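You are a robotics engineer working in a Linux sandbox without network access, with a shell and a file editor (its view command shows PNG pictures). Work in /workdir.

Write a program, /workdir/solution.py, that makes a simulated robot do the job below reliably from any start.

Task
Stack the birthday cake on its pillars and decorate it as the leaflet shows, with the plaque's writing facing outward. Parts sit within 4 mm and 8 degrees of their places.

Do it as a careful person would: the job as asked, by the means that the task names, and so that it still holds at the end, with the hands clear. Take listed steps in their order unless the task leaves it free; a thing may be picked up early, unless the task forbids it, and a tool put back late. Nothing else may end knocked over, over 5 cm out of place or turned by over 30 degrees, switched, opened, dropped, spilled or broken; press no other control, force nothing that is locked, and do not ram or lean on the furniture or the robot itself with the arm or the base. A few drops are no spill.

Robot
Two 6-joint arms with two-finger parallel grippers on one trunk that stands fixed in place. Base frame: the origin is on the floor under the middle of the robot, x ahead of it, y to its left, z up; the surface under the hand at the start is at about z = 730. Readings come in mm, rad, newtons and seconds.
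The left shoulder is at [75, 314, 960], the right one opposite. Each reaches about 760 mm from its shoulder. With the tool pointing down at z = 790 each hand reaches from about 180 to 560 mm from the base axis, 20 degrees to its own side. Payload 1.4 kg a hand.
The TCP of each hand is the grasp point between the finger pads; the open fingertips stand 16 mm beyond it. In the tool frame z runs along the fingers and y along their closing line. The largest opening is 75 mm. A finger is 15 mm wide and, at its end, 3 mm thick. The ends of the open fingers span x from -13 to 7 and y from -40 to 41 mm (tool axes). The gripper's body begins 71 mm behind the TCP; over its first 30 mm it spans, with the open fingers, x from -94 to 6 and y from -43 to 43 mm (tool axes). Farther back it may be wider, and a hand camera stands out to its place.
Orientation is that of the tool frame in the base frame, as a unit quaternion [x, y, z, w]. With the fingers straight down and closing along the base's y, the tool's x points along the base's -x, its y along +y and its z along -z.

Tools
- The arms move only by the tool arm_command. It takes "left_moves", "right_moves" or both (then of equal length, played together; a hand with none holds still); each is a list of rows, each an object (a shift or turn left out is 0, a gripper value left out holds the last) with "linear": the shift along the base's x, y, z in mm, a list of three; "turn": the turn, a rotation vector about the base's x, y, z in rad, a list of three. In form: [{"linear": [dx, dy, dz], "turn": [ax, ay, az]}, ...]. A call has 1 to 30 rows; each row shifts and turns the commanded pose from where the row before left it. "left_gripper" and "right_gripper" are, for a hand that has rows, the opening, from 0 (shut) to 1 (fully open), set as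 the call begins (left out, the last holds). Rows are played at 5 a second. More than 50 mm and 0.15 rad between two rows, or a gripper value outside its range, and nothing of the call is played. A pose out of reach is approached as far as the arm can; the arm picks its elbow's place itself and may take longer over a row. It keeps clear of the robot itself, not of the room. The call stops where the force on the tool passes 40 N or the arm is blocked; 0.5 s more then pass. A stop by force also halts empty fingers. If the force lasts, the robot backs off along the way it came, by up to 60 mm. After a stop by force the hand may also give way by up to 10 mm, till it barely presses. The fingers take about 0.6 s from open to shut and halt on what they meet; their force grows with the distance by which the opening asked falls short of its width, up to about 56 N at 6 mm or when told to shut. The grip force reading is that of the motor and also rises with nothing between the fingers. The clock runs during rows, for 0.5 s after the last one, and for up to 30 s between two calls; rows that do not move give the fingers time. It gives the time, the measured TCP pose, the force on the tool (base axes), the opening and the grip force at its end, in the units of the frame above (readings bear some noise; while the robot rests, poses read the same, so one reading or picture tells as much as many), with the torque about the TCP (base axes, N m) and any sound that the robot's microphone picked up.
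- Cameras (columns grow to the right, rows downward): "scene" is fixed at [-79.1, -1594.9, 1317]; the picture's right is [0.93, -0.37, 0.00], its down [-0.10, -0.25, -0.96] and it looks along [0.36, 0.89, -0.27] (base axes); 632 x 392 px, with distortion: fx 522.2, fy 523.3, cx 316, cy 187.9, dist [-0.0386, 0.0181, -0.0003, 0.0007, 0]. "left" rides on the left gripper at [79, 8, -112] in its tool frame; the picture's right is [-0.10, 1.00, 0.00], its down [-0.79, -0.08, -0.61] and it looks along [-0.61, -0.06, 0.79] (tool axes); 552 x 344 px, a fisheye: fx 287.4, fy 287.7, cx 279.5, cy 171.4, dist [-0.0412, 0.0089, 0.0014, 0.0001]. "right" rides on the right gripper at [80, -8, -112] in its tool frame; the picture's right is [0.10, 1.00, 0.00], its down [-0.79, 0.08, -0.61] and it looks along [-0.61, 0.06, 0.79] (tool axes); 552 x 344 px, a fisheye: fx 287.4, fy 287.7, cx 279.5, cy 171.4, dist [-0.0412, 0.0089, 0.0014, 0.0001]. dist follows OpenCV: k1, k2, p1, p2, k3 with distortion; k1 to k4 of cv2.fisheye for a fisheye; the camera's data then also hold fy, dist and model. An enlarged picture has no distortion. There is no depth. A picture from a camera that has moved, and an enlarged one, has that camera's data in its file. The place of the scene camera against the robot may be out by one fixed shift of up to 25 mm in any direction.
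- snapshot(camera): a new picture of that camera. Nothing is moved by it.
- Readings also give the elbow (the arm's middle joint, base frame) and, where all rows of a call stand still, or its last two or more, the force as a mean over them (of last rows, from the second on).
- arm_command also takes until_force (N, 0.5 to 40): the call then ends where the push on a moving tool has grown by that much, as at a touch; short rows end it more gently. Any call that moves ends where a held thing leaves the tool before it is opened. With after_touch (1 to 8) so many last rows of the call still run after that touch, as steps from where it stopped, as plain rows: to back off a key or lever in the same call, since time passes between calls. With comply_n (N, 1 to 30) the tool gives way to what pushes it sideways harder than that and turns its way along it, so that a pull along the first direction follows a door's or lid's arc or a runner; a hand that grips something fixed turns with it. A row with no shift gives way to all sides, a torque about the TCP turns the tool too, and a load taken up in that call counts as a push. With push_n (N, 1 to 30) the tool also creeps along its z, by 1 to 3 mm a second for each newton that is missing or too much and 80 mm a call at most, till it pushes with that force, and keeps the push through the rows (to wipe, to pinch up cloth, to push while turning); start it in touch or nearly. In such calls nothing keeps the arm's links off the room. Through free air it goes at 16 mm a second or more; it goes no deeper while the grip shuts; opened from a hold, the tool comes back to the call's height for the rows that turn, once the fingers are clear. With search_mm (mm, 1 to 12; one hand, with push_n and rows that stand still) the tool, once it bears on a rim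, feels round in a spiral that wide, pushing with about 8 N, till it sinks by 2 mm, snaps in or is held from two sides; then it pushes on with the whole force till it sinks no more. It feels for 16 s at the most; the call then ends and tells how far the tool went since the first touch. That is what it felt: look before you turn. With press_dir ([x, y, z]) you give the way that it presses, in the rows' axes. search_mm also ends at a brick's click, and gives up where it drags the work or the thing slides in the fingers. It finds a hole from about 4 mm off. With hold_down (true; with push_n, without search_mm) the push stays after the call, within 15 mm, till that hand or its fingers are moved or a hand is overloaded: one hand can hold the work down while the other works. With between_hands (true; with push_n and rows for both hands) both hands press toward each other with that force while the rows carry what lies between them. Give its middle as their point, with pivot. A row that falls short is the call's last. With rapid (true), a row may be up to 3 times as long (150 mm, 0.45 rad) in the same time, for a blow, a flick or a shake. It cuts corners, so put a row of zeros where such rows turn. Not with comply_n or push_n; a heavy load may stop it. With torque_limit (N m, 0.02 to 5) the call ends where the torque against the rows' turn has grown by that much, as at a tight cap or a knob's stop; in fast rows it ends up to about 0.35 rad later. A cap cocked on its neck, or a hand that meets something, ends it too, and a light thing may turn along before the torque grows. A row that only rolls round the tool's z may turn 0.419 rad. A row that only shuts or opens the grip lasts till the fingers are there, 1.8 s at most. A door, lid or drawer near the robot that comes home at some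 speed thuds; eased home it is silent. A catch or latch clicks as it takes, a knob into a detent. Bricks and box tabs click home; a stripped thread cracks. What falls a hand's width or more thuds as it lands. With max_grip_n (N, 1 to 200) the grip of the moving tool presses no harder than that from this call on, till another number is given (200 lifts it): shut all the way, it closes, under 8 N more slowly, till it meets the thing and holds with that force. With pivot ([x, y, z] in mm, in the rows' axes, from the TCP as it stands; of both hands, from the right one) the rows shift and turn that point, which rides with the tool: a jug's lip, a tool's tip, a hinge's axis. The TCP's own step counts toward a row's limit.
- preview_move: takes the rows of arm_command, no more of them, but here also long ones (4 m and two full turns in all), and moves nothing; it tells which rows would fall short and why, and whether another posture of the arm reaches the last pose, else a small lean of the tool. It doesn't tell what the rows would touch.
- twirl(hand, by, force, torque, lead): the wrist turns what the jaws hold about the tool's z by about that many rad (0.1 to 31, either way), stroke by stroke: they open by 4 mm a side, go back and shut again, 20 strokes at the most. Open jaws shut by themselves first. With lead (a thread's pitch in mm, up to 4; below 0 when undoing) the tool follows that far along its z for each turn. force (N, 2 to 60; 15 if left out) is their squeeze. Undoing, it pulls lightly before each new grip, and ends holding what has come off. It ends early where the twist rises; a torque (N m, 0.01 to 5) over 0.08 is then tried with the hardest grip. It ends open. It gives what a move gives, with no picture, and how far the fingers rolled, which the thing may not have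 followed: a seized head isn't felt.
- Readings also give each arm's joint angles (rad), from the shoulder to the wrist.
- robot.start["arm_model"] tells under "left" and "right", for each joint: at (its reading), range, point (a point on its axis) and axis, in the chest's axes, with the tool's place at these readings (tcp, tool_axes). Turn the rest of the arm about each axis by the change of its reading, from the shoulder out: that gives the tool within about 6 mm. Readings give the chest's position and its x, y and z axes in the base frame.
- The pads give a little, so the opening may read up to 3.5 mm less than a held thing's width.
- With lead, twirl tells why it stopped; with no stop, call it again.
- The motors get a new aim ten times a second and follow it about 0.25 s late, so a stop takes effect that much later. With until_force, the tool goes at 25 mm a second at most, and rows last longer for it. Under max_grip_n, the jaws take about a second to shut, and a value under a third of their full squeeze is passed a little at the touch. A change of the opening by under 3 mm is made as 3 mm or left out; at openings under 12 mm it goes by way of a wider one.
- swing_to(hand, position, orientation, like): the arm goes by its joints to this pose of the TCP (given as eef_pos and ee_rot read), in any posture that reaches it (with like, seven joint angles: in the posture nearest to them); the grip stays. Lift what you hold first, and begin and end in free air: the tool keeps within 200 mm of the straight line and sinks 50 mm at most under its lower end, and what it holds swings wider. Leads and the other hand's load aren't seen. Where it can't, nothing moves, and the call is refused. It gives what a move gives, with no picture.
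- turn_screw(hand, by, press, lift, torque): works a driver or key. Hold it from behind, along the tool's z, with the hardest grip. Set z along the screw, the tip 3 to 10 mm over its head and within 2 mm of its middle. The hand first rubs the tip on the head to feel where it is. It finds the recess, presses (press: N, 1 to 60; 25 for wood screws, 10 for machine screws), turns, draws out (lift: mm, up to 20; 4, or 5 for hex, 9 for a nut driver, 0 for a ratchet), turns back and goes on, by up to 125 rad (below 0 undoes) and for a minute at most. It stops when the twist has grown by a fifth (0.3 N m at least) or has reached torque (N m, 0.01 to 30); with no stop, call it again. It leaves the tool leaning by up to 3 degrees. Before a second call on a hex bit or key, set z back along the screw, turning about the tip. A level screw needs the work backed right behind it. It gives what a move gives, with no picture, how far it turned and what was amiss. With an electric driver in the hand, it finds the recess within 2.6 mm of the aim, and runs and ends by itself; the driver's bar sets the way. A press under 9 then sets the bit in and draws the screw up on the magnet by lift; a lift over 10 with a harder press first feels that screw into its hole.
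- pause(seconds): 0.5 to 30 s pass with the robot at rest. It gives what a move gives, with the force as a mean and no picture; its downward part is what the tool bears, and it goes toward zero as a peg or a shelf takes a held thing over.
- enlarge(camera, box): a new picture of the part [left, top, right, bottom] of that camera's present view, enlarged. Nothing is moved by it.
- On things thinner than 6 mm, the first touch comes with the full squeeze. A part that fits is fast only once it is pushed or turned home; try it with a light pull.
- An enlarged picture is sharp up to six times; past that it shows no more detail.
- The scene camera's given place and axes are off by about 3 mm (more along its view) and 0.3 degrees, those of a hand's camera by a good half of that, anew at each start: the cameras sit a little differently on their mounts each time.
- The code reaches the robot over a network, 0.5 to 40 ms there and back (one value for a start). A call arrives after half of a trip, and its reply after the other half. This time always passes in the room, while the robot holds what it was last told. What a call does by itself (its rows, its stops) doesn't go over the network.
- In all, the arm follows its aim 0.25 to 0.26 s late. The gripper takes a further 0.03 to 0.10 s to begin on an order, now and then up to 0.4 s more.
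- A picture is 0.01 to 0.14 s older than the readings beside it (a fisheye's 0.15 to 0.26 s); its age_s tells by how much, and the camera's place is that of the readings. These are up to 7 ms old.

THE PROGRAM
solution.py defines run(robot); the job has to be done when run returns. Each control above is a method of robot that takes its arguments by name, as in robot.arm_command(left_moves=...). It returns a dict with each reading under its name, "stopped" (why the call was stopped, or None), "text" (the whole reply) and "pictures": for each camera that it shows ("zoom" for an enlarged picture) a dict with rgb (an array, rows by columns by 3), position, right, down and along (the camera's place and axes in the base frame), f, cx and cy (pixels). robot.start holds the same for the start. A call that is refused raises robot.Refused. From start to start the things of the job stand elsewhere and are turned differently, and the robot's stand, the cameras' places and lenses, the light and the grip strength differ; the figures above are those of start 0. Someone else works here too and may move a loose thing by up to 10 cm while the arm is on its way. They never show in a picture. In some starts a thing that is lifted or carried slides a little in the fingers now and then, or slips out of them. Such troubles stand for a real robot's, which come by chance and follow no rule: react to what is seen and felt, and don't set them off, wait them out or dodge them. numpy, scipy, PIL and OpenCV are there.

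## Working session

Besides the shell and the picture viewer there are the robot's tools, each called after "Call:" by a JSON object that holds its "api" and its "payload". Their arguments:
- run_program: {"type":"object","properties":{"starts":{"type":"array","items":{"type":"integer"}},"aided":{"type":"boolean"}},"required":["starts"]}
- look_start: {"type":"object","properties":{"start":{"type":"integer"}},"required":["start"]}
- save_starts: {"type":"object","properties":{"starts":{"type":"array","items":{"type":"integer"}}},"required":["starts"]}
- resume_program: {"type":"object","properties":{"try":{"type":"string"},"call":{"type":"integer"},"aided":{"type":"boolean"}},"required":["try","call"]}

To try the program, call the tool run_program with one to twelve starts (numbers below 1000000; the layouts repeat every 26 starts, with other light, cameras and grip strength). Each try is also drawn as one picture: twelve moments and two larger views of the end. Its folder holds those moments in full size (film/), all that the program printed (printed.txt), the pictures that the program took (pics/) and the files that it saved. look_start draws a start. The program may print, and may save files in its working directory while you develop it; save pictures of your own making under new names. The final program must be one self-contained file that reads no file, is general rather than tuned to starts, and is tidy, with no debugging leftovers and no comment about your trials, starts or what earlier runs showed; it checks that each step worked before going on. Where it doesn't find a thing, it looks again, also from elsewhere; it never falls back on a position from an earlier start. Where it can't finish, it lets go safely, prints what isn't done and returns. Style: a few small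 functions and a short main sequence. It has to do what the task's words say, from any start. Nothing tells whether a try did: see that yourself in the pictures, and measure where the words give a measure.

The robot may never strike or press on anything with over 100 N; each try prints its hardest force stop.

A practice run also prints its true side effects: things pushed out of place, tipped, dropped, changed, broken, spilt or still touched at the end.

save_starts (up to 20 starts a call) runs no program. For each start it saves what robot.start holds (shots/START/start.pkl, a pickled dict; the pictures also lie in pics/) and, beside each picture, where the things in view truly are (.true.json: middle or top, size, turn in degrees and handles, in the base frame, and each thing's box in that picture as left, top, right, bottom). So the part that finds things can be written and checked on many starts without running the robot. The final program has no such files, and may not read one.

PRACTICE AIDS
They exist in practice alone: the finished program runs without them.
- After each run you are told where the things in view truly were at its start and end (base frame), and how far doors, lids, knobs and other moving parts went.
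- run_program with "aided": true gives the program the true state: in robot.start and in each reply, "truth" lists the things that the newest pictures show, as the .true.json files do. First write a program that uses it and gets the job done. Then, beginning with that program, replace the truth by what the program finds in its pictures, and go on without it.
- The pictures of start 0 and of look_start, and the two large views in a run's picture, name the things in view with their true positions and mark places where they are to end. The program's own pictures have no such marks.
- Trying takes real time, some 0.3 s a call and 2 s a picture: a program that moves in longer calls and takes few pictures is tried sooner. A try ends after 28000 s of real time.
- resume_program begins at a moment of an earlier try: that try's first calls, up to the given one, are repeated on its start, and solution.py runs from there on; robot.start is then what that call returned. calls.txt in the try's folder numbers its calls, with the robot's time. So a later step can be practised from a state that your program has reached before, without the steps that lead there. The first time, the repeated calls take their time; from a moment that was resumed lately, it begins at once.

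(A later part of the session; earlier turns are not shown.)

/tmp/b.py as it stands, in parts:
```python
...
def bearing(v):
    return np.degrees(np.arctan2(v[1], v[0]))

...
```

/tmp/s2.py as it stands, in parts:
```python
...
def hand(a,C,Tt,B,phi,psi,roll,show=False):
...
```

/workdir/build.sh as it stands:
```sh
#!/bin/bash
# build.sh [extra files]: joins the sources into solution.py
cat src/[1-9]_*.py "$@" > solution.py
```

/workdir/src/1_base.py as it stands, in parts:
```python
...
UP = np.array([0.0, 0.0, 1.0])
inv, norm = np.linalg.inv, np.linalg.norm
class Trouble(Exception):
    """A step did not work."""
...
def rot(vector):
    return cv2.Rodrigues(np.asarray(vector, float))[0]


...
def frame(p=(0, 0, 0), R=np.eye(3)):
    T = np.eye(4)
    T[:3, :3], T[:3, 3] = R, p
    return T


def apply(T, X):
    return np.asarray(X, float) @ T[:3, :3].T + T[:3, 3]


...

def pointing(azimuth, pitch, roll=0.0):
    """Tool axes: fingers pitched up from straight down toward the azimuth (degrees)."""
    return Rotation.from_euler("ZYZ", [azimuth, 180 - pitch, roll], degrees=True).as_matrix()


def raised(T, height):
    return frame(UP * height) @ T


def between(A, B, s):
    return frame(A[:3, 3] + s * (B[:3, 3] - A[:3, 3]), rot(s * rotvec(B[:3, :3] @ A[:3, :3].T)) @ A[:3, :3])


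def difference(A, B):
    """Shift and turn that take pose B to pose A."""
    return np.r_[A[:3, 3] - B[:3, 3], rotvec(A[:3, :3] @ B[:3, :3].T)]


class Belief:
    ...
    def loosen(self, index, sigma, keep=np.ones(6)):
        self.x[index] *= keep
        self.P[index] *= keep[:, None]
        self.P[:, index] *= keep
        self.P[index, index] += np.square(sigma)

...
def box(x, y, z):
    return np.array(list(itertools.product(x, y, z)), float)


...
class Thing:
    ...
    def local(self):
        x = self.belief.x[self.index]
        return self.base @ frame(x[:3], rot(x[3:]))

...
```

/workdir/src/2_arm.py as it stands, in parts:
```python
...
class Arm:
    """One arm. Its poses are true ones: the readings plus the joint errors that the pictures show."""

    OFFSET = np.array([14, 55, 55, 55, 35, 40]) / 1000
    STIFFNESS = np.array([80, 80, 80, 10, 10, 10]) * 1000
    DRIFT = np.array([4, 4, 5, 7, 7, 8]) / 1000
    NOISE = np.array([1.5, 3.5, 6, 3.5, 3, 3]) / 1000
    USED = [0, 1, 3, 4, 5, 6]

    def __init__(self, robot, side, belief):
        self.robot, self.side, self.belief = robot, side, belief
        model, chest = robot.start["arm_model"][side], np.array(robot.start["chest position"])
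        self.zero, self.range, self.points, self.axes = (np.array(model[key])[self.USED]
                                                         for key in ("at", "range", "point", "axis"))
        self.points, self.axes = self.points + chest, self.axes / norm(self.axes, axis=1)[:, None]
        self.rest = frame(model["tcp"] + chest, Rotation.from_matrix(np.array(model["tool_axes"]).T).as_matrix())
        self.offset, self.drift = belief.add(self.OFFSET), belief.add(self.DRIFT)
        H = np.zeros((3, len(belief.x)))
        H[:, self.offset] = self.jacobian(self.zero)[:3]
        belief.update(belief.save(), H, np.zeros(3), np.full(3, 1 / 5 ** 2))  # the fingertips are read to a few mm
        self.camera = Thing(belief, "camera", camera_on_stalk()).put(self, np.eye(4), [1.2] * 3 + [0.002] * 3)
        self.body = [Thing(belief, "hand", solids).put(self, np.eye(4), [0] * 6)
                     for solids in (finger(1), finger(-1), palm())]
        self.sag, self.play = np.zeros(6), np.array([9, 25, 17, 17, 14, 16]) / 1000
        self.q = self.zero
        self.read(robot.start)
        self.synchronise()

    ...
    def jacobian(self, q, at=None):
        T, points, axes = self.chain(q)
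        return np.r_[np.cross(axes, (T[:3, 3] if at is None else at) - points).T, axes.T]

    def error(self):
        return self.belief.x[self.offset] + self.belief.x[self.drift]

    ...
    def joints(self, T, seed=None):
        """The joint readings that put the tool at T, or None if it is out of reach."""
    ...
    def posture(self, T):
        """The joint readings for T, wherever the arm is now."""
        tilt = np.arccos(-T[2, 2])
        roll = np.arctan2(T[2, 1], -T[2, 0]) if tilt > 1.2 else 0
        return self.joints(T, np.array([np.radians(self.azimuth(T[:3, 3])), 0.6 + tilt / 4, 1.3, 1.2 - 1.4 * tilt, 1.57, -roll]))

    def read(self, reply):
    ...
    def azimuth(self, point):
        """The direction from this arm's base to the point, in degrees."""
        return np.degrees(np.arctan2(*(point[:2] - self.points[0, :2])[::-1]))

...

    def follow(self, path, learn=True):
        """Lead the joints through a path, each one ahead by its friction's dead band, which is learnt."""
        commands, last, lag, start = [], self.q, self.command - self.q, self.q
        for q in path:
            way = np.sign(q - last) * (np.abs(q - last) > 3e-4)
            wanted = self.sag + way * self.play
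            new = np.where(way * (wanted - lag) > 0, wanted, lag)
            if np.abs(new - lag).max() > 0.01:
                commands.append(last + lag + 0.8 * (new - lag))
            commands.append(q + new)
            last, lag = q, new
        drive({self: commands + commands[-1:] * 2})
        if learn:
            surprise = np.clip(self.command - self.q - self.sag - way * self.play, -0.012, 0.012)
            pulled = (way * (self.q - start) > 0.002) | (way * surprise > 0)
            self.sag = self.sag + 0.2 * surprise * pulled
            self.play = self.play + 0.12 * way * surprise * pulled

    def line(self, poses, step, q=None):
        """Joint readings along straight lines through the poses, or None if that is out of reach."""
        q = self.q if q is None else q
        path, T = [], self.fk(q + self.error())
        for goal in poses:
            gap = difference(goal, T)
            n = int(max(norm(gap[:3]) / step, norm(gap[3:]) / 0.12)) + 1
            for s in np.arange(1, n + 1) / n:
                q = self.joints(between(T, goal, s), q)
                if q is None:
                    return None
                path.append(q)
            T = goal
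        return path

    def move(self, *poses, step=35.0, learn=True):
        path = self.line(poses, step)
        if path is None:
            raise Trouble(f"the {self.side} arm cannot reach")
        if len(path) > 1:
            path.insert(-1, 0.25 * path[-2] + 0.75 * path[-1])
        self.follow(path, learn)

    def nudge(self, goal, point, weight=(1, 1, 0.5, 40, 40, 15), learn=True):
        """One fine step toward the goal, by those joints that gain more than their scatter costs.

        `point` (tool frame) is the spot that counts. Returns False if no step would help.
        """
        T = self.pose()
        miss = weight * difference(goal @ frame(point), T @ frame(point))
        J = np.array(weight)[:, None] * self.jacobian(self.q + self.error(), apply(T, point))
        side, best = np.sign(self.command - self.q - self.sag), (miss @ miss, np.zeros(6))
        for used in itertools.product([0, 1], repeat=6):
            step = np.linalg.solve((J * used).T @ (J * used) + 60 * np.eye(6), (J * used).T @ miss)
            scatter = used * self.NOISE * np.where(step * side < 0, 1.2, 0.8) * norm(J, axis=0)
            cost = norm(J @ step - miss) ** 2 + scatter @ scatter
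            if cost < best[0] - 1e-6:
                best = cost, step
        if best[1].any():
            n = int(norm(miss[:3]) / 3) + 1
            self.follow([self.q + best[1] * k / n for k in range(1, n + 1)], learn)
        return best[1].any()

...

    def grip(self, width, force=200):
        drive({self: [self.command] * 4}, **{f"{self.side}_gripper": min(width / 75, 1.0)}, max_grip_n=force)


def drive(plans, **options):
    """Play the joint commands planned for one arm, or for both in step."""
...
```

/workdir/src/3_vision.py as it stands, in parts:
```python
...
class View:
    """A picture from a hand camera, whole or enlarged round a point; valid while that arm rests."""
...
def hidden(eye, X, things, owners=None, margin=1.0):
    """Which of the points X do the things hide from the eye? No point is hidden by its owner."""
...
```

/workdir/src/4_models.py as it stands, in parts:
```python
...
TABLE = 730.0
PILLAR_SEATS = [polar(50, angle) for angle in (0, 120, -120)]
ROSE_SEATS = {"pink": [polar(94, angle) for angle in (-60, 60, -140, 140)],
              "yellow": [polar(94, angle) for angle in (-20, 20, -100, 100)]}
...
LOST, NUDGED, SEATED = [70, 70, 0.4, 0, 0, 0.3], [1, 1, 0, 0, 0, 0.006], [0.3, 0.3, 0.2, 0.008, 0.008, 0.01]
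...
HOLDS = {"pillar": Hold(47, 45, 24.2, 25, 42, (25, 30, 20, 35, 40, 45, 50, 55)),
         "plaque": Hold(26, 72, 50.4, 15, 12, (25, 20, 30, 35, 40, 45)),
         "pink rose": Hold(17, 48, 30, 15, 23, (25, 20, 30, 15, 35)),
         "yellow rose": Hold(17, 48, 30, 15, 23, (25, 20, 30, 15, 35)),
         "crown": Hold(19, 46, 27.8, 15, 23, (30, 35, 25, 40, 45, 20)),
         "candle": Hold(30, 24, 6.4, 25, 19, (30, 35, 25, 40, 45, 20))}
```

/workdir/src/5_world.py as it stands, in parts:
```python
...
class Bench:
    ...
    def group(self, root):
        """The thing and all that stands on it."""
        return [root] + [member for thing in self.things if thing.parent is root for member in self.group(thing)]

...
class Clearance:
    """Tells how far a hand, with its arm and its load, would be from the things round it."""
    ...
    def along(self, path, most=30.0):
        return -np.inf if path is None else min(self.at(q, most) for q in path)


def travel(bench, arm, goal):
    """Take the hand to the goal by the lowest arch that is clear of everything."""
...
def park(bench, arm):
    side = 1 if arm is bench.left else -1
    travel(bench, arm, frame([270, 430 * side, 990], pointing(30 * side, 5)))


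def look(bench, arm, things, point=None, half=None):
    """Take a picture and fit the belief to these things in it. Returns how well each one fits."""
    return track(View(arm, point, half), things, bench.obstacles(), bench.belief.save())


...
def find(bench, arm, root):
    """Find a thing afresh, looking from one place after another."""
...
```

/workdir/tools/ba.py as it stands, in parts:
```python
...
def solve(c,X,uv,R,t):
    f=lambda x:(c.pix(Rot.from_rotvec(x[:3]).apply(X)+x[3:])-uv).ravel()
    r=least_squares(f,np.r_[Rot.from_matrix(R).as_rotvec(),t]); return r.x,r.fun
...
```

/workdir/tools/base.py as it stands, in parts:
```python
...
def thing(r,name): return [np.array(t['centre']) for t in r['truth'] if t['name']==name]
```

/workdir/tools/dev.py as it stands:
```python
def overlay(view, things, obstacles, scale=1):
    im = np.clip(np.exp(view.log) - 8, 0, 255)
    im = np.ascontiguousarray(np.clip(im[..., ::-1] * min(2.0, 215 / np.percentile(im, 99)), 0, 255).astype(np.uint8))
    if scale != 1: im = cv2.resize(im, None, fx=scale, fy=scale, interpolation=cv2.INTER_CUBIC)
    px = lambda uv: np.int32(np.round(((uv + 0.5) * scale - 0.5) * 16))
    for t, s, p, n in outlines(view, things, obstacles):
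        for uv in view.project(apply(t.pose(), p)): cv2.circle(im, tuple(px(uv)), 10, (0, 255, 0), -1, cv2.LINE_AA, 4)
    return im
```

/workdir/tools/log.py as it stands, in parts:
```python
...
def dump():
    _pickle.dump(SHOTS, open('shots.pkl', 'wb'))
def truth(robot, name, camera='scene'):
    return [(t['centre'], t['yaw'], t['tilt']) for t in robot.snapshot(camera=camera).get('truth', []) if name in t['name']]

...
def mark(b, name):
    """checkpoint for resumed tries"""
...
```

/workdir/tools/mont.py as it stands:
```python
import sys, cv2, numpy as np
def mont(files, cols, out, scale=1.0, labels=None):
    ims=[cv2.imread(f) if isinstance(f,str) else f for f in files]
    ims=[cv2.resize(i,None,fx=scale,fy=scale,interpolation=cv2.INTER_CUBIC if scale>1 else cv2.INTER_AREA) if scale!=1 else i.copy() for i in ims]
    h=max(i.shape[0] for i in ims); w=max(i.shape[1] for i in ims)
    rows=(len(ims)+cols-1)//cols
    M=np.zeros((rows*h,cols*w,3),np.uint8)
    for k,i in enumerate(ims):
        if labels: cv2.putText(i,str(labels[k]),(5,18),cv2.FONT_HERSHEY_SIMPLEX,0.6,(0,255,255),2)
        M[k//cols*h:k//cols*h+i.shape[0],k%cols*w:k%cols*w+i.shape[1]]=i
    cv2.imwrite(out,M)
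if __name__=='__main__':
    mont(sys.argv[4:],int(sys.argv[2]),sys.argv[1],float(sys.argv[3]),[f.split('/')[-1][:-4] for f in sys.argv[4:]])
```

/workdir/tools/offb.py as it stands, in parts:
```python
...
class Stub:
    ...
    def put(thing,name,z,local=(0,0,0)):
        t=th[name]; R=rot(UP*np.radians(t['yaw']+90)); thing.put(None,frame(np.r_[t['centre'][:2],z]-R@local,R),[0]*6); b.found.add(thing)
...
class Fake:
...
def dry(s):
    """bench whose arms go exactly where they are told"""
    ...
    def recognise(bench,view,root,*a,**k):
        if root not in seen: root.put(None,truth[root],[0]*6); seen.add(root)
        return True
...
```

```bash
cd /workdir; cp -r src /tmp/src_backup1; python3 - <<'E'
import re
s=open('src/2_arm.py').read()
a=s.index('    def follow(self'); b=s.index('    def line(self')
s=s[:a]+'''    def follow(self, path, learn=True):
        """Lead the joints through a path, each one ahead by its friction's dead band, which is learnt.

        A joint that is to stay is told the middle of its band, where no noise stirs it.
        """
        commands, last, lag, start = [], self.q, self.command - self.q, self.q
        for q in path:
            self.way = np.sign(q - last) * (np.abs(q - last) > 3e-4)
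            new = self.sag + self.way * self.play
            if np.abs(new - lag).max() > 0.01:
                commands.append(last + lag + 0.8 * (new - lag))
            commands.append(q + new)
            last, lag = q, new
        drive({self: commands + commands[-1:] * 2})
        if learn:
            surprise = np.clip(path[-1] - self.q, -0.012, 0.012) * np.abs(self.way)
            pulled = (self.way * (self.q - start) > 0.002) | (self.way * surprise > 0)
            self.sag = self.sag + 0.2 * surprise * pulled
            self.play = self.play + 0.12 * self.way * surprise * pulled

'''+s[b:]
a=s.index('    def nudge(self'); b=s.index('    def grip(self')
s=s[:a]+'''    def slant(self, point):
        """The way in which a point rises when only the shoulder turns, per mm of height."""
        way = self.jacobian(self.q + self.error(), point)[:3, 1]
        return way / way[2]

    def nudge(self, goal, point, learn=True):
        """One fine step toward the goal, by those joints that gain more than their scatter costs.

        `point` (tool frame) is the spot that counts. Returns False if no step would help.
        """
        T, weight = self.pose(), np.diag([1, 1, 0.4, 40, 40, 30])
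        weight[:2, 2] = -self.slant(apply(T, point))[:2]
        miss = difference(goal @ frame(point), T @ frame(point))
        J = weight @ self.jacobian(self.q + self.error(), apply(T, point))
        scatter, best = (self.NOISE * norm(J, axis=0)) ** 2, (norm(weight @ miss) ** 2, np.zeros(6))
        for used in itertools.product([0, 1], repeat=6):
            step = np.linalg.solve((J * used).T @ (J * used) + 60 * np.eye(6), (J * used).T @ weight @ miss)
            cost = norm(J @ step - weight @ miss) ** 2 + scatter @ used
            if cost < best[0] - 1e-6:
                best = cost, step
        if best[1].any():
            n = int(norm(miss[:3]) / 4) + 1
            self.follow([self.q + best[1] * k / n for k in range(1, n + 1)], learn)
        return best[1].any()

    def settle(self, goal, point=(0, 0, 0), tries=4):
        """Nudge until no step would help. Returns False if none was needed."""
        return sum(1 for _ in itertools.takewhile(lambda _: self.nudge(goal, point), range(tries))) > 0

    def strained(self, poses, point, force):
        """Commands that take the tool through the poses while it exerts the force at that point of it."""
        q, commands = self.joints(poses[0]), []
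        for T in poses:
            last, q = q, None if q is None else self.joints(T, q)
            if q is None:
                raise Trouble(f"the {self.side} arm cannot reach")
            self.way = np.clip(self.way + (q - last) / 0.005, -1, 1)
            J = self.jacobian(q + self.error(), apply(T, point))[:3]
            commands.append(q + self.sag + self.way * self.play + J.T @ force / self.STIFFNESS)
        fading = np.clip(1 - np.arange(1, len(poses) + 1) / min(4, len(poses)), 0, 1)
        commands = commands + np.outer(fading, self.command - commands[0])
        return [*commands, commands[-1], commands[-1]]

    def haul(self, start, goal, point, force, step=5.0):
        drive({self: self.strained(glide(start, goal, step), point, force)})

    def relax(self):
        self.way = np.zeros(6)
        self.haul(self.pose(), self.pose(), np.zeros(3), np.zeros(3))

    def load(self, point):
        """The force with which the tool pushes at that point of it, told by how far the joints trail."""
        J = self.jacobian(self.q + self.error(), apply(self.pose(), point))[:3]
        trail = self.command - self.q - self.sag - self.way * self.play
        return np.linalg.lstsq((J / self.STIFFNESS / self.play).T, trail / self.play)[0]

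'''+s[b:]
s=s.replace("self.sag, self.play = np.zeros(6), np.array([9, 25, 17, 17, 14, 16]) / 1000","self.sag, self.way, self.play = np.zeros(6), np.zeros(6), np.array([7.5, 25, 17, 17, 14, 15]) / 1000")
s=s.replace("NOISE = np.array([1.5, 3.5, 6, 3.5, 3, 3]) / 1000","NOISE = np.array([2, 4, 6.5, 3.8, 3.5, 3.5]) / 1000")
open('src/2_arm.py','w').write(s)
s=open('src/1_base.py').read()
s=s.replace('''def difference(A, B):''','''def glide(A, B, step):
    """Poses from A to B, at most `step` mm apart."""
    return [between(A, B, s) for s in np.linspace(0, 1, max(4, int(norm(A[:3, 3] - B[:3, 3]) / step) + 2))]


def difference(A, B):''')
s=s.replace('''def pointing(azimuth''','''def bearing(vector):
    return np.degrees(np.arctan2(vector[1], vector[0]))


def turned(degrees):
    return rot(UP * np.radians(degrees))


def pointing(azimuth''')
open('src/1_base.py','w').write(s)
s=open('src/2_arm.py').read()
s=s.replace("return np.degrees(np.arctan2(*(point[:2] - self.points[0, :2])[::-1]))","return bearing(point - self.points[0])")
open('src/2_arm.py','w').write(s)
E
cat > src/6_parts.py <<'E'


# ---------------------------------------------------------------- placing parts

def root_of(thing):
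    return root_of(thing.parent) if isinstance(thing.parent, Thing) else thing


def watch(bench, arm, root, point, half):
    """Look at a thing and what stands on it, and at the hand's load. Returns how well each fits."""
    for part in bench.group(arm)[1:]:
        bench.belief.loosen(part.index, [0.3, 0.1, 0.3, 0.004, 0.01, 0.004])
    return look(bench, arm, bench.group(root) + bench.group(arm)[1:], point, half)


def approach(bench, arm, thing, pose):
    """Go to pose(), a pose near the thing, and make sure that the thing still stands where it was."""
    root = root_of(thing)
    for _ in range(3):
        travel(bench, arm, pose())
        bench.belief.loosen(root.index, NUDGED)
        if recognise(bench, View(arm, thing.pose()[:3, 3], 110), root, 25, 0.07):
            return
        print('  LOST', root.name)  # dev
        find(bench, arm, root)
    raise Trouble(f"the {thing.name} is not to be seen")


def rate(arm, room, pose, rise, sight):
    """How good a tool pose is, from `rise` above it down to it: by its clearance, view and joint angles."""
    q = arm.posture(raised(pose, rise))
    path = None if q is None else arm.line([pose], 25, q)
    if path is None:
        return -np.inf
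    blind = hidden(apply(pose, [80, 0, -112]), sight[None], room.things, margin=3.0).sum()
    stretched = max(0, 1 - min(q[2], path[-1][2])) + max(0, q[3] - 1.25)
    twisted = abs(path[-1][5]) + 2 * abs(path[-1][4] - np.pi / 2)
    return room.along([q] + path, 12.0) - 3 * blind - 20 * stretched - twisted


def choose(bench, arm, part, place):
    """The hand's pitch and its azimuths for taking the part and for having it at the place."""
    hold = HOLDS[part.name]
    room, best = Clearance(bench, arm, hold.opening, but=[part]), (-np.inf,)
    for pitch in hold.pitches:
        ends = []
        for T in (part.pose(), place):
            point = T[:3, 3]
            azimuths = [bearing(T[:3, 0])] if part is bench.plaque else arm.azimuth(point) + np.arange(-75, 76, 15)
            ends.append(max((rate(arm, room, frame(point + UP * hold.height, pointing(azimuth, pitch)),
                                  hold.pin + 25, point + UP * 4), azimuth) for azimuth in azimuths))
        best = max(best, (min(ends[0][0], ends[1][0]), pitch, ends[0][1], ends[1][1]))
        if best[0] > 9:
            break
    print('  choose', part.name, np.round(best, 1))  # dev
    if best[0] < -5:
        raise Trouble(f"no way to bring the {part.name} to its place")
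    return best[1:]


def headroom(part):
    """How far the hand has to rise from its hold for the fingertips to clear the part."""
    return max(solid.points[:, 2].max() for solid in part.solids) - HOLDS[part.name].height + 22


def grasp(bench, arm, part, azimuth, pitch):
    """Shut the fingers on a standing part; from then on the part belongs to the hand."""
    hold, root = HOLDS[part.name], root_of(part)
    pose = lambda height: frame(apply(part.pose(), UP * hold.height) + UP * height, pointing(azimuth, pitch))
    arm.grip(hold.opening)
    approach(bench, arm, part, lambda: pose(headroom(part) + 20))
    arm.move(pose(headroom(part)), step=10)
    watch(bench, arm, root, pose(0)[:3, 3], 60)
    arm.settle(pose(headroom(part)), tries=1)
    arm.move(pose(4), step=8)
    watch(bench, arm, root, pose(0)[:3, 3], 50)
    arm.settle(pose(0), tries=4)
    print('  grasp err', difference(arm.pose(), pose(0))[:3], end='')  # dev
    arm.grip(0, hold.force)
    arm.grip(0, hold.force)
    print(' width', arm.width)  # dev
    if abs(arm.width - hold.width) > 4:
        raise Trouble(f"the {part.name} is not in the fingers")
    on_tool = inv(arm.pose()) @ part.pose()
    on_tool[1, 3] -= apply(on_tool, UP * hold.height)[1]
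    part.put(arm, on_tool, [0.7, 0.3, 0.7, 0.01, 0.02, 0.02])


def draw_out(arm, part):
    start, pin = arm.pose(), HOLDS[part.name].pin
    arm.move(raised(start, pin + 4), step=4, learn=False)
    arm.move(raised(start, pin + 25), step=12)


def set_in(bench, arm, part, support, seat, azimuth):
    """Bring the held part over its hole, line its pin up and lower it until it sits."""
    pin, root = HOLDS[part.name].pin, root_of(support)
    place = lambda: support.pose() @ frame(seat)
    tip = lambda: apply(part.local(), -UP * pin)
    miss = lambda: apply(inv(place()) @ part.pose(), -UP * pin)

    def pose(height, way=UP):
        """The tool pose that has the pin's tip so high over the hole."""
        T = place() @ inv(part.local())
        turn = 0 if part is bench.plaque else azimuth - bearing(np.cross(T[:3, 1], UP))
        return frame(way * height) @ place() @ frame(UP * pin, turned(turn)) @ inv(part.local())

    bench.belief.loosen(part.index, [1, 0.3, 1, 0.02, 0.05, 0.02])
    approach(bench, arm, support, lambda: pose(25))
    for _ in range(5):
        slant = arm.slant(place()[:3, 3])
        arm.move(pose(9, slant), step=8)
        for _ in range(4):
            fits = watch(bench, arm, root, place()[:3, 3] + UP * 12, 45)
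            before = miss()
            print('   hover', (before - slant * before[2])[:2], round(before[2], 1), round(fits.get(part, 0), 2), round(fits.get(support, 0), 2), end='')  # dev
            arm.settle(pose(np.clip(before[2], 4, 8), slant), tip())
            print(' ->', (miss() - slant * miss()[2])[:2], round(miss()[2], 1))  # dev
            if norm(miss() - before) < 2.5:
                break
        for depth in (3, 8):
            arm.nudge(pose(-depth, slant * [depth < 5, depth < 5, 1]), tip(), learn=False)
            print('   in', depth, miss())  # dev
        if miss()[2] < -4:
            break
    else:
        raise Trouble(f"the {part.name} does not find its hole")
    arm.haul(arm.pose(), pose(-pin), tip(), -2 * UP, step=4)
    print('   down', miss() + UP * pin, arm.load(tip()), end='')  # dev
    arm.haul(arm.pose(), pose(-pin), tip(), -8 * UP)
    print('   pushed', miss() + UP * pin, arm.load(tip()))  # dev


def let_go(bench, arm, part, support, seat):
    """Open the fingers, lift the hand off and check that the part sits in its place."""
    arm.relax()
    arm.grip(HOLDS[part.name].opening)
    spin = bearing((inv(support.pose()) @ part.pose())[:3, 0]) * (part is not bench.plaque)
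    part.put(support, frame(seat, turned(spin)), [0.3, 0.3, 1.5, 0.015, 0.015, 0.02])
    arm.move(raised(arm.pose(), headroom(part) + 8), step=8)
    fits = watch(bench, arm, root_of(support), apply(part.pose(), UP * 15), 60)
    print('  left', round(fits.get(part, 0), 2), bench.belief.x[part.index][:3], np.degrees(bench.belief.x[part.index][3:]))  # dev


def transfer(bench, arm, part, support, seat):
    pitch, taking, setting = choose(bench, arm, part, support.pose() @ frame(seat))
    grasp(bench, arm, part, taking, pitch)
    draw_out(arm, part)
    set_in(bench, arm, part, support, seat, setting)
    let_go(bench, arm, part, support, seat)
E
cat > src/7_slide.py <<'E'


# ---------------------------------------------------------------- sliding things over the table

def dragged(pose, seat, shifts):
    """Where the large tier's middle ends, and how far it is turned, when the pillar in that seat makes the shifts."""
    handle, angle = apply(pose, seat)[:2] + shifts, np.full(len(shifts), np.radians(bearing(pose[:3, :3] @ seat)))
    radius, friction_radius = norm(seat), 93
    for _ in range(10):
        sideways = np.cos(angle) * shifts[:, 1] - np.sin(angle) * shifts[:, 0]
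        angle = angle + radius * sideways / 10 / (radius ** 2 + friction_radius ** 2)
    return handle - radius * np.c_[np.cos(angle), np.sin(angle)], (np.degrees(angle) - bearing(seat) + 180) % 360 - 180


def best_drag(cake, seat, goal, yaw):
    """The shift of a pillar that brings the large tier nearest to the goal and yaw: (miss, shift, new pose)."""
    shifts = box(np.arange(-250, 251, 5), np.arange(-120, 121, 5), [0])
    middles, yaws = dragged(cake.pose(), seat, shifts[:, :2])
    misses = norm(np.c_[(middles - goal) / [12, 12], (yaws - yaw) / 6], axis=1)
    k = misses.argmin()
    return misses[k], shifts[k], frame([*middles[k], cake.pose()[2, 3]], turned(yaws[k]))


def slide_cake(bench, goal, yaw, handles=3):
    """Slide the large tier toward the goal and yaw, by so many of its pillars in turn."""
    arm, cake = bench.right, bench.cake
    miss = lambda: norm([*(cake.pose()[:2, 3] - goal) / [12, 12], (bearing(cake.pose()[:3, 0]) - yaw) / 6])
    for _ in range(handles):
        if miss() < 1.3:
            return
        pillar = min((p for p in bench.pillars if p.parent is cake), key=lambda p: best_drag(cake, p.base[:3, 3], goal, yaw)[0])
        seat, force = pillar.base[:3, 3], 7.0
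        pitch, taking, _ = choose(bench, arm, pillar, best_drag(cake, seat, goal, yaw)[2] @ frame(seat))
        grasp(bench, arm, pillar, taking, pitch)
        start, peg = arm.pose(), apply(pillar.local(), np.zeros(3))
        for _ in range(8):
            shift = best_drag(cake, seat, goal, yaw)[1]
            if norm(shift) < 9:
                break
            before, way = pillar.pose()[:3, 3], shift / norm(shift)
            here = frame((before - apply(start, peg)) * [1, 1, 0]) @ start
            arm.haul(here, frame(way * min(norm(shift), 70)) @ here, peg, force * way - UP)
            moved = (pillar.pose()[:3, 3] - before) * [1, 1, 0]
            force = np.clip(arm.load(peg) @ way, 5, 11)
            (middle,), (angle,) = dragged(cake.pose(), seat, moved[None, :2])
            cake.put(None, frame([*middle, TABLE + 90], turned(angle)), [5, 5, 0.4, 0, 0, 0.1])
            seen = recognise(bench, View(arm, cake.pose()[:3, 3], 130), cake, 20, 0.14)
            print('   drag', shift, moved, arm.load(peg), np.round([*middle, angle]), seen, cake.pose()[:2, 3], round(bearing(cake.pose()[:3, 0])))  # dev
            if not seen:
                break
        let_go(bench, arm, pillar, cake, seat)
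E
cat > /tmp/run3.py <<'E'
def survey(bench):
    L,R=bench.left,bench.right
    park(bench,R); find(bench,L,bench.tray); find(bench,L,bench.cake); park(bench,L)
    find(bench,R,bench.cake); find(bench,R,bench.stand); find(bench,R,bench.block)
def run(robot):
  try:
    bench=Bench(robot); L,R=bench.left,bench.right; cake=bench.cake
    survey(bench)
    print('block',bench.block.pose()[:3,3],'cake',cake.pose()[:3,3])
    x,y=cake.pose()[:2,3]
    for seat,goal,yaw in zip(PILLAR_SEATS[::-1],([x-75,y],[x-150,(y-40)/2],[370,-40]),(-15,0,0)):
        part=min((p for p in bench.pillars if p.parent is bench.block),key=lambda p:norm(p.pose()[:3,3]-R.points[0]))
        transfer(bench,R,part,cake,seat)
        slide_cake(bench,goal,yaw,1 if goal[0]>370 else 3)
        print(truth(robot,'large','right'))
    park(bench,R)
    mark(bench,'pillars')
    for colour,seats in ROSE_SEATS.items():
        for seat in seats:
            part=min((p for p in bench.group(bench.tray) if p.name==colour+' rose'),key=lambda p:norm(p.pose()[:3,3]-L.points[0]))
            transfer(bench,L,part,cake,seat)
        mark(bench,colour)
    park(bench,L)
    mark(bench,'roses')
  finally: dump()
E
cat > /tmp/dry1.py <<'E'
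exec(open('tools/offb.py').read())
import sys
b=dry(int(sys.argv[1])); 
g=Arm.grip
def grip(s,w,f=200):
    g(s,w,f)
    if w==0: s.width=HOLDS[CUR[0]].width
Arm.grip=grip
CUR=['pillar']; _g=grasp
def grasp(b,a,p,*k): CUR[0]=p.name; _g(b,a,p,*k)
Bench=lambda r:b; dump=lambda:0; mark=lambda *a:0; truth=lambda *a:''
b.found={b.room}
exec(open(sys.argv[2]).read()); t=time.time(); run(None); print(time.time()-t, b.left.robot.time+b.right.robot.time)
E
python3 /tmp/dry1.py 24 /tmp/run3.py 2>&1 | grep -v "hover\|  in \|down\|grasp\|left " | tail -40
```

```text
block [ 480. -450.  779.] cake [671. -29. 820.]
  choose pillar [ 11.4  50.  -24.7  21.3]
  choose pillar [11.8 50.  21.3 25. ]
   drag [-85.   5.   0.] [-69.9    4.07  -0.  ] [ 1.21 -0.88 -0.72] [611. -33. -16.] True [611.18 -32.91] -16
   drag [-15.   0.   0.] [-15.01  -0.02   0.  ] [ 1.25 -0.88 -0.74] [598. -35. -18.] True [597.73 -34.61] -18

  choose pillar [ 10.1  45.  -30.   30.8]
  choose pillar [10.1 45.  30.8 35.2]
   drag [-90.  -5.   0.] [-69.91  -3.92  -0.  ] [ 0.88 -0.99 -0.18] [542. -33.  -1.] True [541.86 -33.37] -1
   drag [-20.   0.   0.] [-20.01  -0.03   0.  ] [ 0.93 -0.99 -0.19] [525. -31.   3.] True [525.16 -31.41] 3

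  choose pillar [ 10.5  40.  -21.9  12.8]
  choose pillar [10.5 40.  12.8 35.4]
   drag [-155.  -15.    0.] [-69.69  -6.78  -0.  ] [ 0.79 -1.12 -0.05] [455. -37.   2.] True [455.43 -37.45] 2
   drag [-85.  -5.   0.] [-69.88  -4.14   0.  ] [ 0.97 -1.14 -0.06] [386. -41.   2.] True [385.54 -41.27] 2
   drag [-15.   0.   0.] [-15.    -0.02   0.  ] [ 1.01 -1.14 -0.06] [371. -41.   2.] True [370.55 -41.41] 2

  choose pink rose [  0.1  35.    9.6 -79.4]
  choose pink rose [  1.2  35.   -5.6 -36.1]
  choose pink rose [ -1.1  25.   11.1 -14.2]
  choose pink rose [  0.7  35.   -2.5 -50.2]
  choose yellow rose [  0.2  30.    1.6 -57.8]
  choose yellow rose [ -1.   35.  -12.  -97.6]
  choose yellow rose [  0.7  30.    4.1 -55.6]
  choose yellow rose [  0.6  35.  -17.5 -55.6]
66.26651930809021 477.20000000000005
```

```bash
cd /workdir; ./build.sh tools/dev.py tools/log.py /tmp/run3.py
```

```text
(no output)
```

Call:
{"api": "run_program", "payload": {"starts": [29,33,50]}}

```text
start 29: the program crashed; ended at 69 s after 27 calls; force stops 0; side effects: none; picture: runs/037_start29/film.png
truly, at the start (base frame, mm): large cake tier middle [610.0, -39.0, 775.0], turned -87.0 degrees; small cake tier middle [564.0, -293.0, 807.0], turned -94.0 degrees; pink sugar rose middle [510.0, 382.0, 760.0], turned -91.0 degrees; yellow sugar rose middle [509.0, 330.0, 760.0], turned -91.0 degrees; pink sugar rose middle [507.0, 278.0, 760.0], turned -91.0 degrees; yellow sugar rose middle [506.0, 226.0, 760.0], turned -91.0 degrees; yellow sugar rose middle [505.0, 174.0, 760.0], turned -91.0 degrees; pink sugar rose middle [561.0, 380.0, 760.0], turned -91.0 degrees; yellow sugar rose middle [559.0, 328.0, 760.0], turned -91.0 degrees; pink sugar rose middle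 [558.0, 276.0, 760.0], turned -91.0 degrees; gold crown middle [557.0, 224.0, 765.0], turned -91.0 degrees; blue candle middle [556.0, 172.0, 782.0], turned -91.0 degrees; blue candle middle [612.0, 379.0, 782.0], turned -91.0 degrees; blue candle middle [610.0, 327.0, 782.0], turned -91.0 degrees; blue candle middle [609.0, 275.0, 782.0], turned -91.0 degrees; blue candle middle [608.0, 223.0, 782.0], turned -91.0 degrees
truly, at the end (base frame, mm): large cake tier middle [610.0, -39.0, 775.0], turned -87.0 degrees; small cake tier middle [564.0, -293.0, 807.0], turned -94.0 degrees; pink sugar rose middle [510.0, 382.0, 760.0], turned -91.0 degrees; yellow sugar rose middle [509.0, 330.0, 760.0], turned -91.0 degrees; pink sugar rose middle [507.0, 278.0, 760.0], turned -91.0 degrees; yellow sugar rose middle [506.0, 226.0, 760.0], turned -91.0 degrees; yellow sugar rose middle [505.0, 174.0, 760.0], turned -91.0 degrees; pink sugar rose middle [561.0, 380.0, 760.0], turned -91.0 degrees; yellow sugar rose middle [559.0, 328.0, 760.0], turned -91.0 degrees; pink sugar rose middle [558.0, 276.0, 760.0], turned -91.0 degrees; gold crown middle [557.0, 224.0, 765.0], turned -91.0 degrees; blue candle middle [556.0, 172.0, 782.0], turned -91.0 degrees; blue candle middle [612.0, 379.0, 782.0], turned -91.0 degrees; blue candle middle [610.0, 327.0, 782.0], turned -91.0 degrees; blue candle middle [609.0, 275.0, 782.0], turned -91.0 degrees; blue candle middle [608.0, 223.0, 782.0], turned -91.0 degrees
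block [ 389.9 -439.3  779.1] cake [619.5 -36.8 820.2]
  choose pillar [ 11.4  40.  -14.4  22.1]
  LOST block
  LOST block
  LOST block
Traceback (most recent call last):
  File "solution.py", line 1098, in run
    transfer(bench,R,part,cake,seat)
    ~~~~~~~~^^^^^^^^^^^^^^^^^^^^^^^^
  File "solution.py", line 980, in transfer
    grasp(bench, arm, part, taking, pitch)
    ~~~~~^^^^^^^^^^^^^^^^^^^^^^^^^^^^^^^^^
  File "solution.py", line 904, in grasp
    approach(bench, arm, part, lambda: pose(headroom(part) + 20))
    ~~~~~~~~^^^^^^^^^^^^^^^^^^^^^^^^^^^^^^^^^^^^^^^^^^^^^^^^^^^^^
  File "solution.py", line 859, in approach
    raise Trouble(f"the {thing.name} is not to be seen")
<run_path>.Trouble: the pillar is not to be seen

start 33: the program crashed; ended at 126 s after 73 calls; force stops 0; side effects: cake pillar1 is still touched; picture: runs/037_start33/film.png
truly, at the start (base frame, mm): large cake tier middle [566.0, -34.0, 775.0], turned -84.0 degrees; small cake tier middle [550.0, -293.0, 807.0], turned -87.0 degrees; pink sugar rose middle [400.0, 349.0, 760.0], turned -62.0 degrees; yellow sugar rose middle [425.0, 304.0, 760.0], turned -62.0 degrees; pink sugar rose middle [449.0, 258.0, 760.0], turned -62.0 degrees; yellow sugar rose middle [474.0, 212.0, 760.0], turned -62.0 degrees; yellow sugar rose middle [499.0, 167.0, 760.0], turned -62.0 degrees; pink sugar rose middle [445.0, 374.0, 760.0], turned -62.0 degrees; yellow sugar rose middle [470.0, 328.0, 760.0], turned -62.0 degrees; pink sugar rose middle [494.0, 282.0, 760.0], turned -62.0 degrees; gold crown middle [519.0, 237.0, 765.0], turned -62.0 degrees; blue candle middle [544.0, 191.0, 782.0], turned -62.0 degrees; blue candle middle [490.0, 398.0, 782.0], turned -62.0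 degrees; blue candle middle [514.0, 352.0, 782.0], turned -62.0 degrees; blue candle middle [539.0, 307.0, 782.0], turned -62.0 degrees; blue candle middle [564.0, 261.0, 782.0], turned -62.0 degrees
truly, at the end (base frame, mm): large cake tier middle [566.0, -34.0, 775.0], turned -84.0 degrees; small cake tier middle [550.0, -293.0, 807.0], turned -87.0 degrees; pink sugar rose middle [400.0, 349.0, 760.0], turned -62.0 degrees; yellow sugar rose middle [425.0, 304.0, 760.0], turned -62.0 degrees; pink sugar rose middle [449.0, 258.0, 760.0], turned -62.0 degrees; yellow sugar rose middle [474.0, 212.0, 760.0], turned -62.0 degrees; yellow sugar rose middle [499.0, 167.0, 760.0], turned -62.0 degrees; pink sugar rose middle [445.0, 374.0, 760.0], turned -62.0 degrees; yellow sugar rose middle [470.0, 328.0, 760.0], turned -62.0 degrees; pink sugar rose middle [494.0, 282.0, 760.0], turned -62.0 degrees; gold crown middle [519.0, 237.0, 765.0], turned -62.0 degrees; blue candle middle [544.0, 191.0, 782.0], turned -62.0 degrees; blue candle middle [490.0, 398.0, 782.0], turned -62.0 degrees; blue candle middle [514.0, 352.0, 782.0], turned -62.0 degrees; blue candle middle [539.0, 307.0, 782.0], turned -62.0 degrees; blue candle middle [564.0, 261.0, 782.0], turned -62.0 degrees
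block [ 371.3 -427.6  779.1] cake [556.5 -20.7 820.1]
  choose pillar [ 11.3  30.  -29.1  25.9]
  grasp err [-0.3 -0.1  0.7] width 21.8
   hover [-5.2 -3.1] 1.1 0.28 0.61 -> [1.1 0.6] 4.7
   hover [-0.6  1. ] 5.4 0.28 0.71 -> [-0.3 -0.4] 5.3
   in 3 [-0.4  0.2  0.4]
   in 8 [ 1.5  0.6 -1.1]
   hover [-4.   1.4] 6.6 0.28 0.65 -> [-0.2  0.1] 6.8
   hover [ 0.7 -0.7] 7.3 0.28 0.62 -> [ 0.5 -0.1] 7.5
   in 3 [0.7 0.6 2.2]
   in 8 [ 3.   1.3 -1.6]
   hover [-0.5  0.7] 8.4 0.25 0.61 -> [-0.2  0.2] 7.4
   in 3 [1.1 1.2 4. ]
   in 8 [ 3.4  2.1 -1.9]
   hover [-1.3  0.7] 10.0 0.23 0.58 -> [-0.6 -0.3] 9.0
   in 3 [-1.   0.3 -1.7]
   in 8 [ 2.6  0.6 -2. ]
   hover [ 0.1 -0.6] 7.1 0.28 0.69 -> [0.3 0. ] 5.9
   in 3 [0.4 0.4 0.7]
   in 8 [ 1.9  1.5 -2.6]
Traceback (most recent call last):
  File "solution.py", line 1098, in run
    transfer(bench,R,part,cake,seat)
    ~~~~~~~~^^^^^^^^^^^^^^^^^^^^^^^^
  File "solution.py", line 982, in transfer
    set_in(bench, arm, part, support, seat, setting)
    ~~~~~~^^^^^^^^^^^^^^^^^^^^^^^^^^^^^^^^^^^^^^^^^^
  File "solution.py", line 960, in set_in
    raise Trouble(f"the {part.name} does not find its hole")
<run_path>.Trouble: the pillar does not find its hole

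start 50: the program crashed; ended at 70 s after 27 calls; force stops 0; side effects: none; picture: runs/037_start50/film.png
truly, at the start (base frame, mm): large cake tier middle [671.0, -29.0, 775.0], turned -91.0 degrees; small cake tier middle [513.0, -284.0, 807.0], turned -95.0 degrees; pink sugar rose middle [407.0, 359.0, 760.0], turned -68.0 degrees; yellow sugar rose middle [426.0, 310.0, 760.0], turned -68.0 degrees; pink sugar rose middle [446.0, 262.0, 760.0], turned -68.0 degrees; yellow sugar rose middle [465.0, 214.0, 760.0], turned -68.0 degrees; yellow sugar rose middle [485.0, 165.0, 760.0], turned -68.0 degrees; pink sugar rose middle [454.0, 378.0, 760.0], turned -68.0 degrees; yellow sugar rose middle [474.0, 329.0, 760.0], turned -68.0 degrees; pink sugar rose middle [493.0, 281.0, 760.0], turned -68.0 degrees; gold crown middle [513.0, 233.0, 765.0], turned -68.0 degrees; blue candle middle [532.0, 184.0, 782.0], turned -68.0 degrees; blue candle middle [502.0, 396.0, 782.0], turned -68.0 degrees; blue candle middle [521.0, 348.0, 782.0], turned -68.0 degrees; blue candle middle [541.0, 300.0, 782.0], turned -68.0 degrees; blue candle middle [560.0, 252.0, 782.0], turned -68.0 degrees
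truly, at the end (base frame, mm): large cake tier middle [671.0, -29.0, 775.0], turned -91.0 degrees; small cake tier middle [513.0, -284.0, 807.0], turned -95.0 degrees; pink sugar rose middle [446.0, 262.0, 760.0], turned -68.0 degrees; yellow sugar rose middle [465.0, 214.0, 760.0], turned -68.0 degrees; yellow sugar rose middle [485.0, 165.0, 760.0], turned -68.0 degrees; yellow sugar rose middle [474.0, 329.0, 760.0], turned -68.0 degrees; pink sugar rose middle [493.0, 281.0, 760.0], turned -68.0 degrees; gold crown middle [513.0, 233.0, 765.0], turned -68.0 degrees; blue candle middle [532.0, 184.0, 782.0], turned -68.0 degrees; blue candle middle [521.0, 348.0, 782.0], turned -68.0 degrees; blue candle middle [541.0, 300.0, 782.0], turned -68.0 degrees; blue candle middle [560.0, 252.0, 782.0], turned -68.0 degrees; blue candle middle [579.0, 203.0, 782.0], turned -68.0 degrees; chocolate plaque middle [529.0, -430.0, 792.0], turned -106.0 degrees; white pillar middle [512.0, -487.0, 789.0], turned -106.0 degrees; white pillar middle [582.0, -446.0, 789.0], turned -106.0 degrees
block [ 542.8 -469.8  779. ] cake [670.  -26.6 820. ]
  choose pillar [ 10.6  50.  -53.1  21.5]
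  LOST block
  LOST block
  LOST block
Traceback (most recent call last):
  File "solution.py", line 1098, in run
    transfer(bench,R,part,cake,seat)
    ~~~~~~~~^^^^^^^^^^^^^^^^^^^^^^^^
  File "solution.py", line 980, in transfer
    grasp(bench, arm, part, taking, pitch)
    ~~~~~^^^^^^^^^^^^^^^^^^^^^^^^^^^^^^^^^
  File "solution.py", line 904, in grasp
    approach(bench, arm, part, lambda: pose(headroom(part) + 20))
    ~~~~~~~~^^^^^^^^^^^^^^^^^^^^^^^^^^^^^^^^^^^^^^^^^^^^^^^^^^^^^
  File "solution.py", line 859, in approach
    raise Trouble(f"the {thing.name} is not to be seen")
<run_path>.Trouble: the pillar is not to be seen
```

```bash
cd /workdir; ls runs/037_start29 runs/037_start29/pics runs/037_start33 | tr '\n' ' '; python3 tools/mont.py view/m1.png 4 0.8 runs/037_start29/ov_00[4-7].jpg runs/037_start50/ov_00[4-7].jpg runs/037_start33/ov_00[6-9].jpg
```

```text
runs/037_start29: calls.txt film film.png ov_000.jpg ov_001.jpg ov_002.jpg ov_003.jpg ov_004.jpg ov_005.jpg ov_006.jpg ov_007.jpg ov_008.jpg ov_009.jpg ov_010.jpg ov_011.jpg ov_012.jpg ov_013.jpg ov_014.jpg ov_015.jpg ov_016.jpg pics printed.txt shots.pkl solution.py  runs/037_start29/pics: 000_left.json 000_left.png 000_right.json 000_right.png 000_scene.json 000_scene.png 006_left.json 006_left.png 009_left.json 009_left.png 014_right.json 014_right.png 017_right.json 017_right.png 019_right.json 019_right.png 023_zoom.json 023_zoom.png 026_right.json 026_right.png 028_zoom.json 028_zoom.png 031_right.json 031_right.png 033_zoom.json 033_zoom.png 036_right.json 036_right.png  runs/037_start33: calls.txt film film.png ov_000.jpg ov_001.jpg ov_002.jpg ov_003.jpg ov_004.jpg ov_005.jpg ov_006.jpg ov_007.jpg ov_008.jpg ov_009.jpg ov_010.jpg ov_011.jpg ov_012.jpg ov_013.jpg ov_014.jpg ov_015.jpg pics printed.txt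 shots.pkl solution.py 
```

View /workdir/view/m1.png

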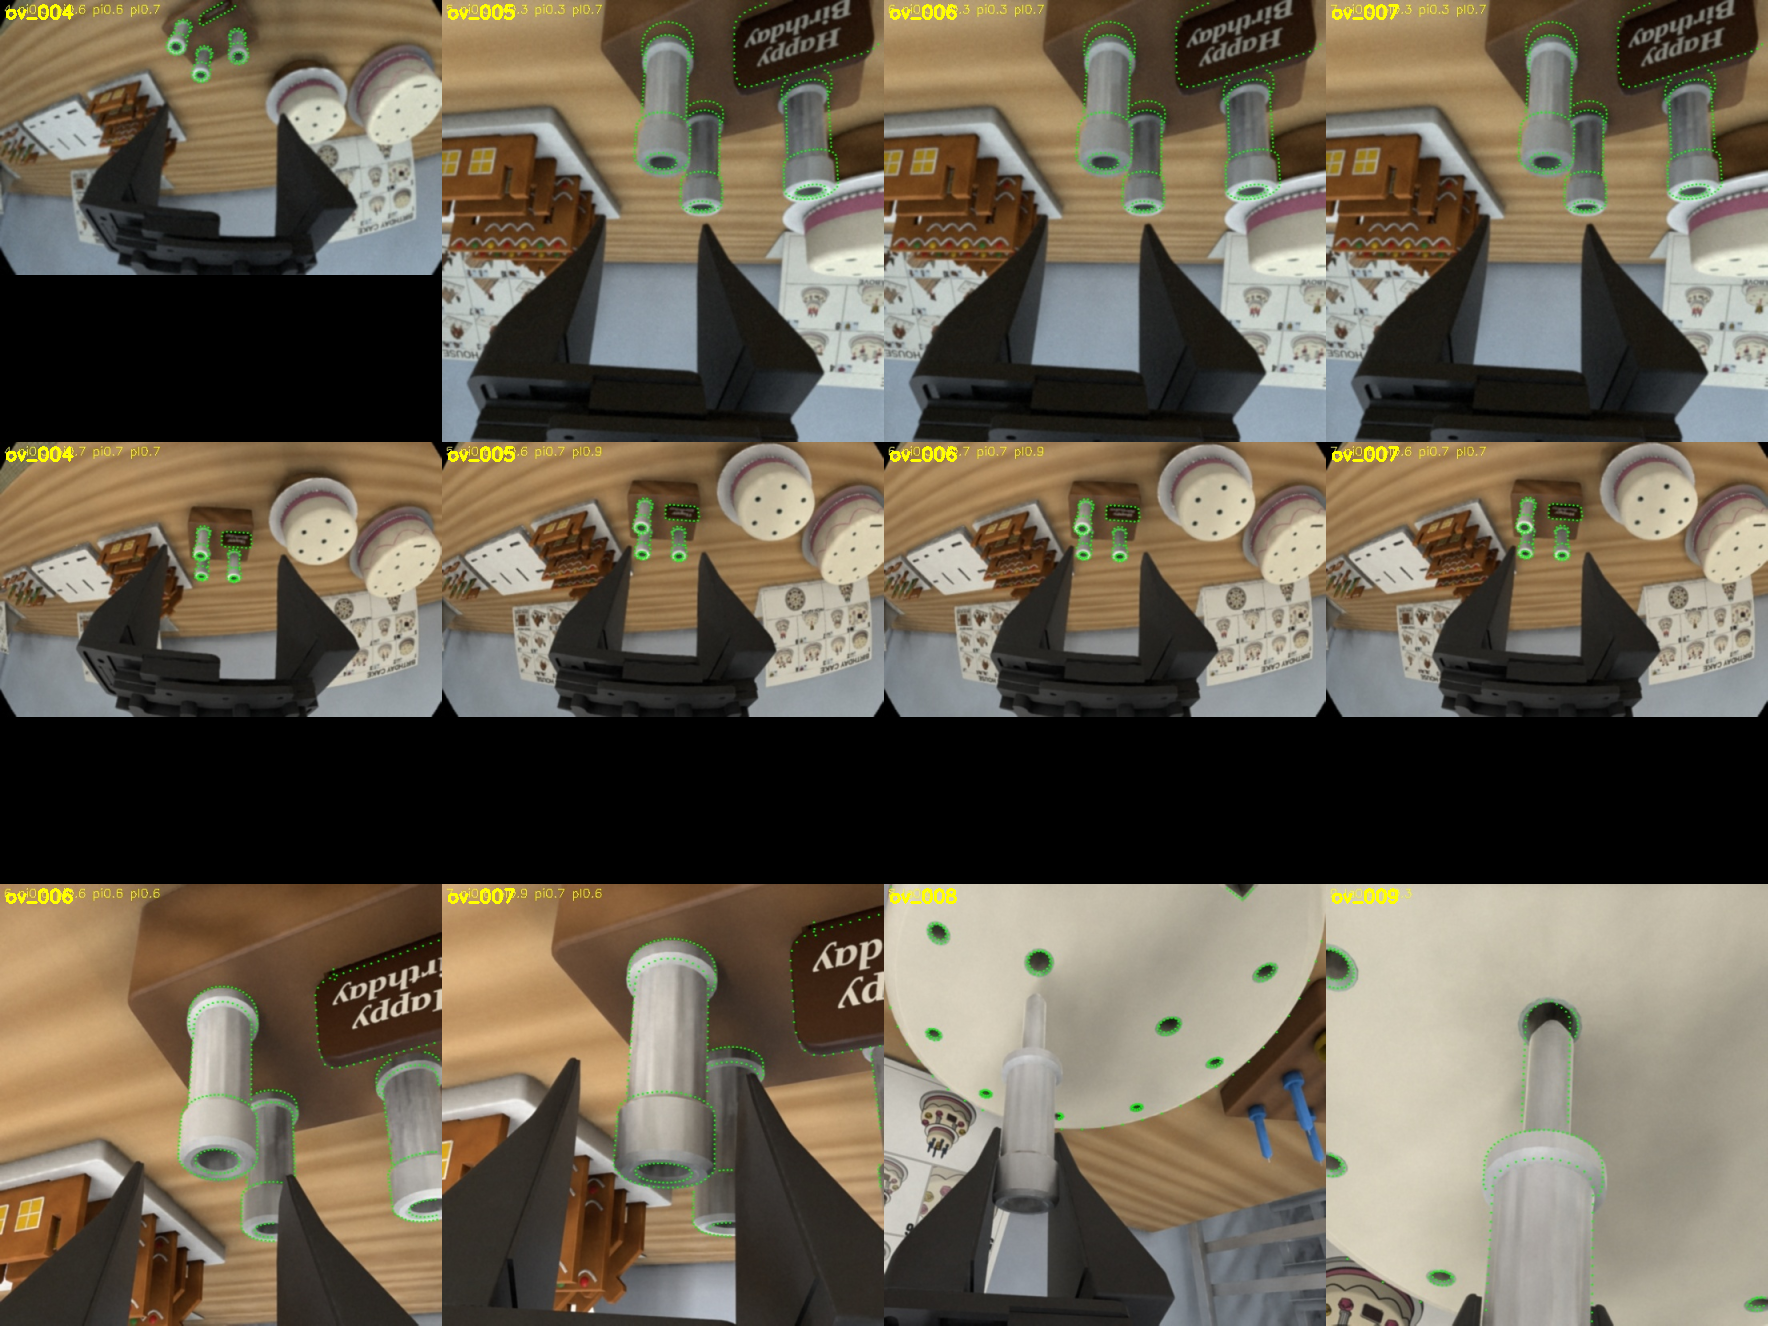

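```bash
cd /workdir; ls runs/037_start33/pics | tr '\n' ' '; python3 - <<'E'
import cv2,numpy as np,glob
ims=[]
for n in range(9,15):
    im=cv2.imread(f'runs/037_start33/ov_{n:03d}.jpg'); ims.append(cv2.resize(im[90:430,170:390],None,fx=2,fy=2,interpolation=cv2.INTER_CUBIC))
cv2.imwrite('view/m1.png',np.vstack([np.hstack(ims[:3]),np.hstack(ims[3:])]))
E
```

```text
000_left.json 000_left.png 000_right.json 000_right.png 000_scene.json 000_scene.png 006_left.json 006_left.png 009_left.json 009_left.png 013_right.json 013_right.png 016_right.json 016_right.png 018_right.json 018_right.png 022_zoom.json 022_zoom.png 025_zoom.json 025_zoom.png 028_zoom.json 028_zoom.png 042_zoom.json 042_zoom.png 044_zoom.json 044_zoom.png 050_zoom.json 050_zoom.png 058_zoom.json 058_zoom.png 064_zoom.json 064_zoom.png 070_zoom.json 070_zoom.png 077_zoom.json 077_zoom.png 086_zoom.json 086_zoom.png 
```

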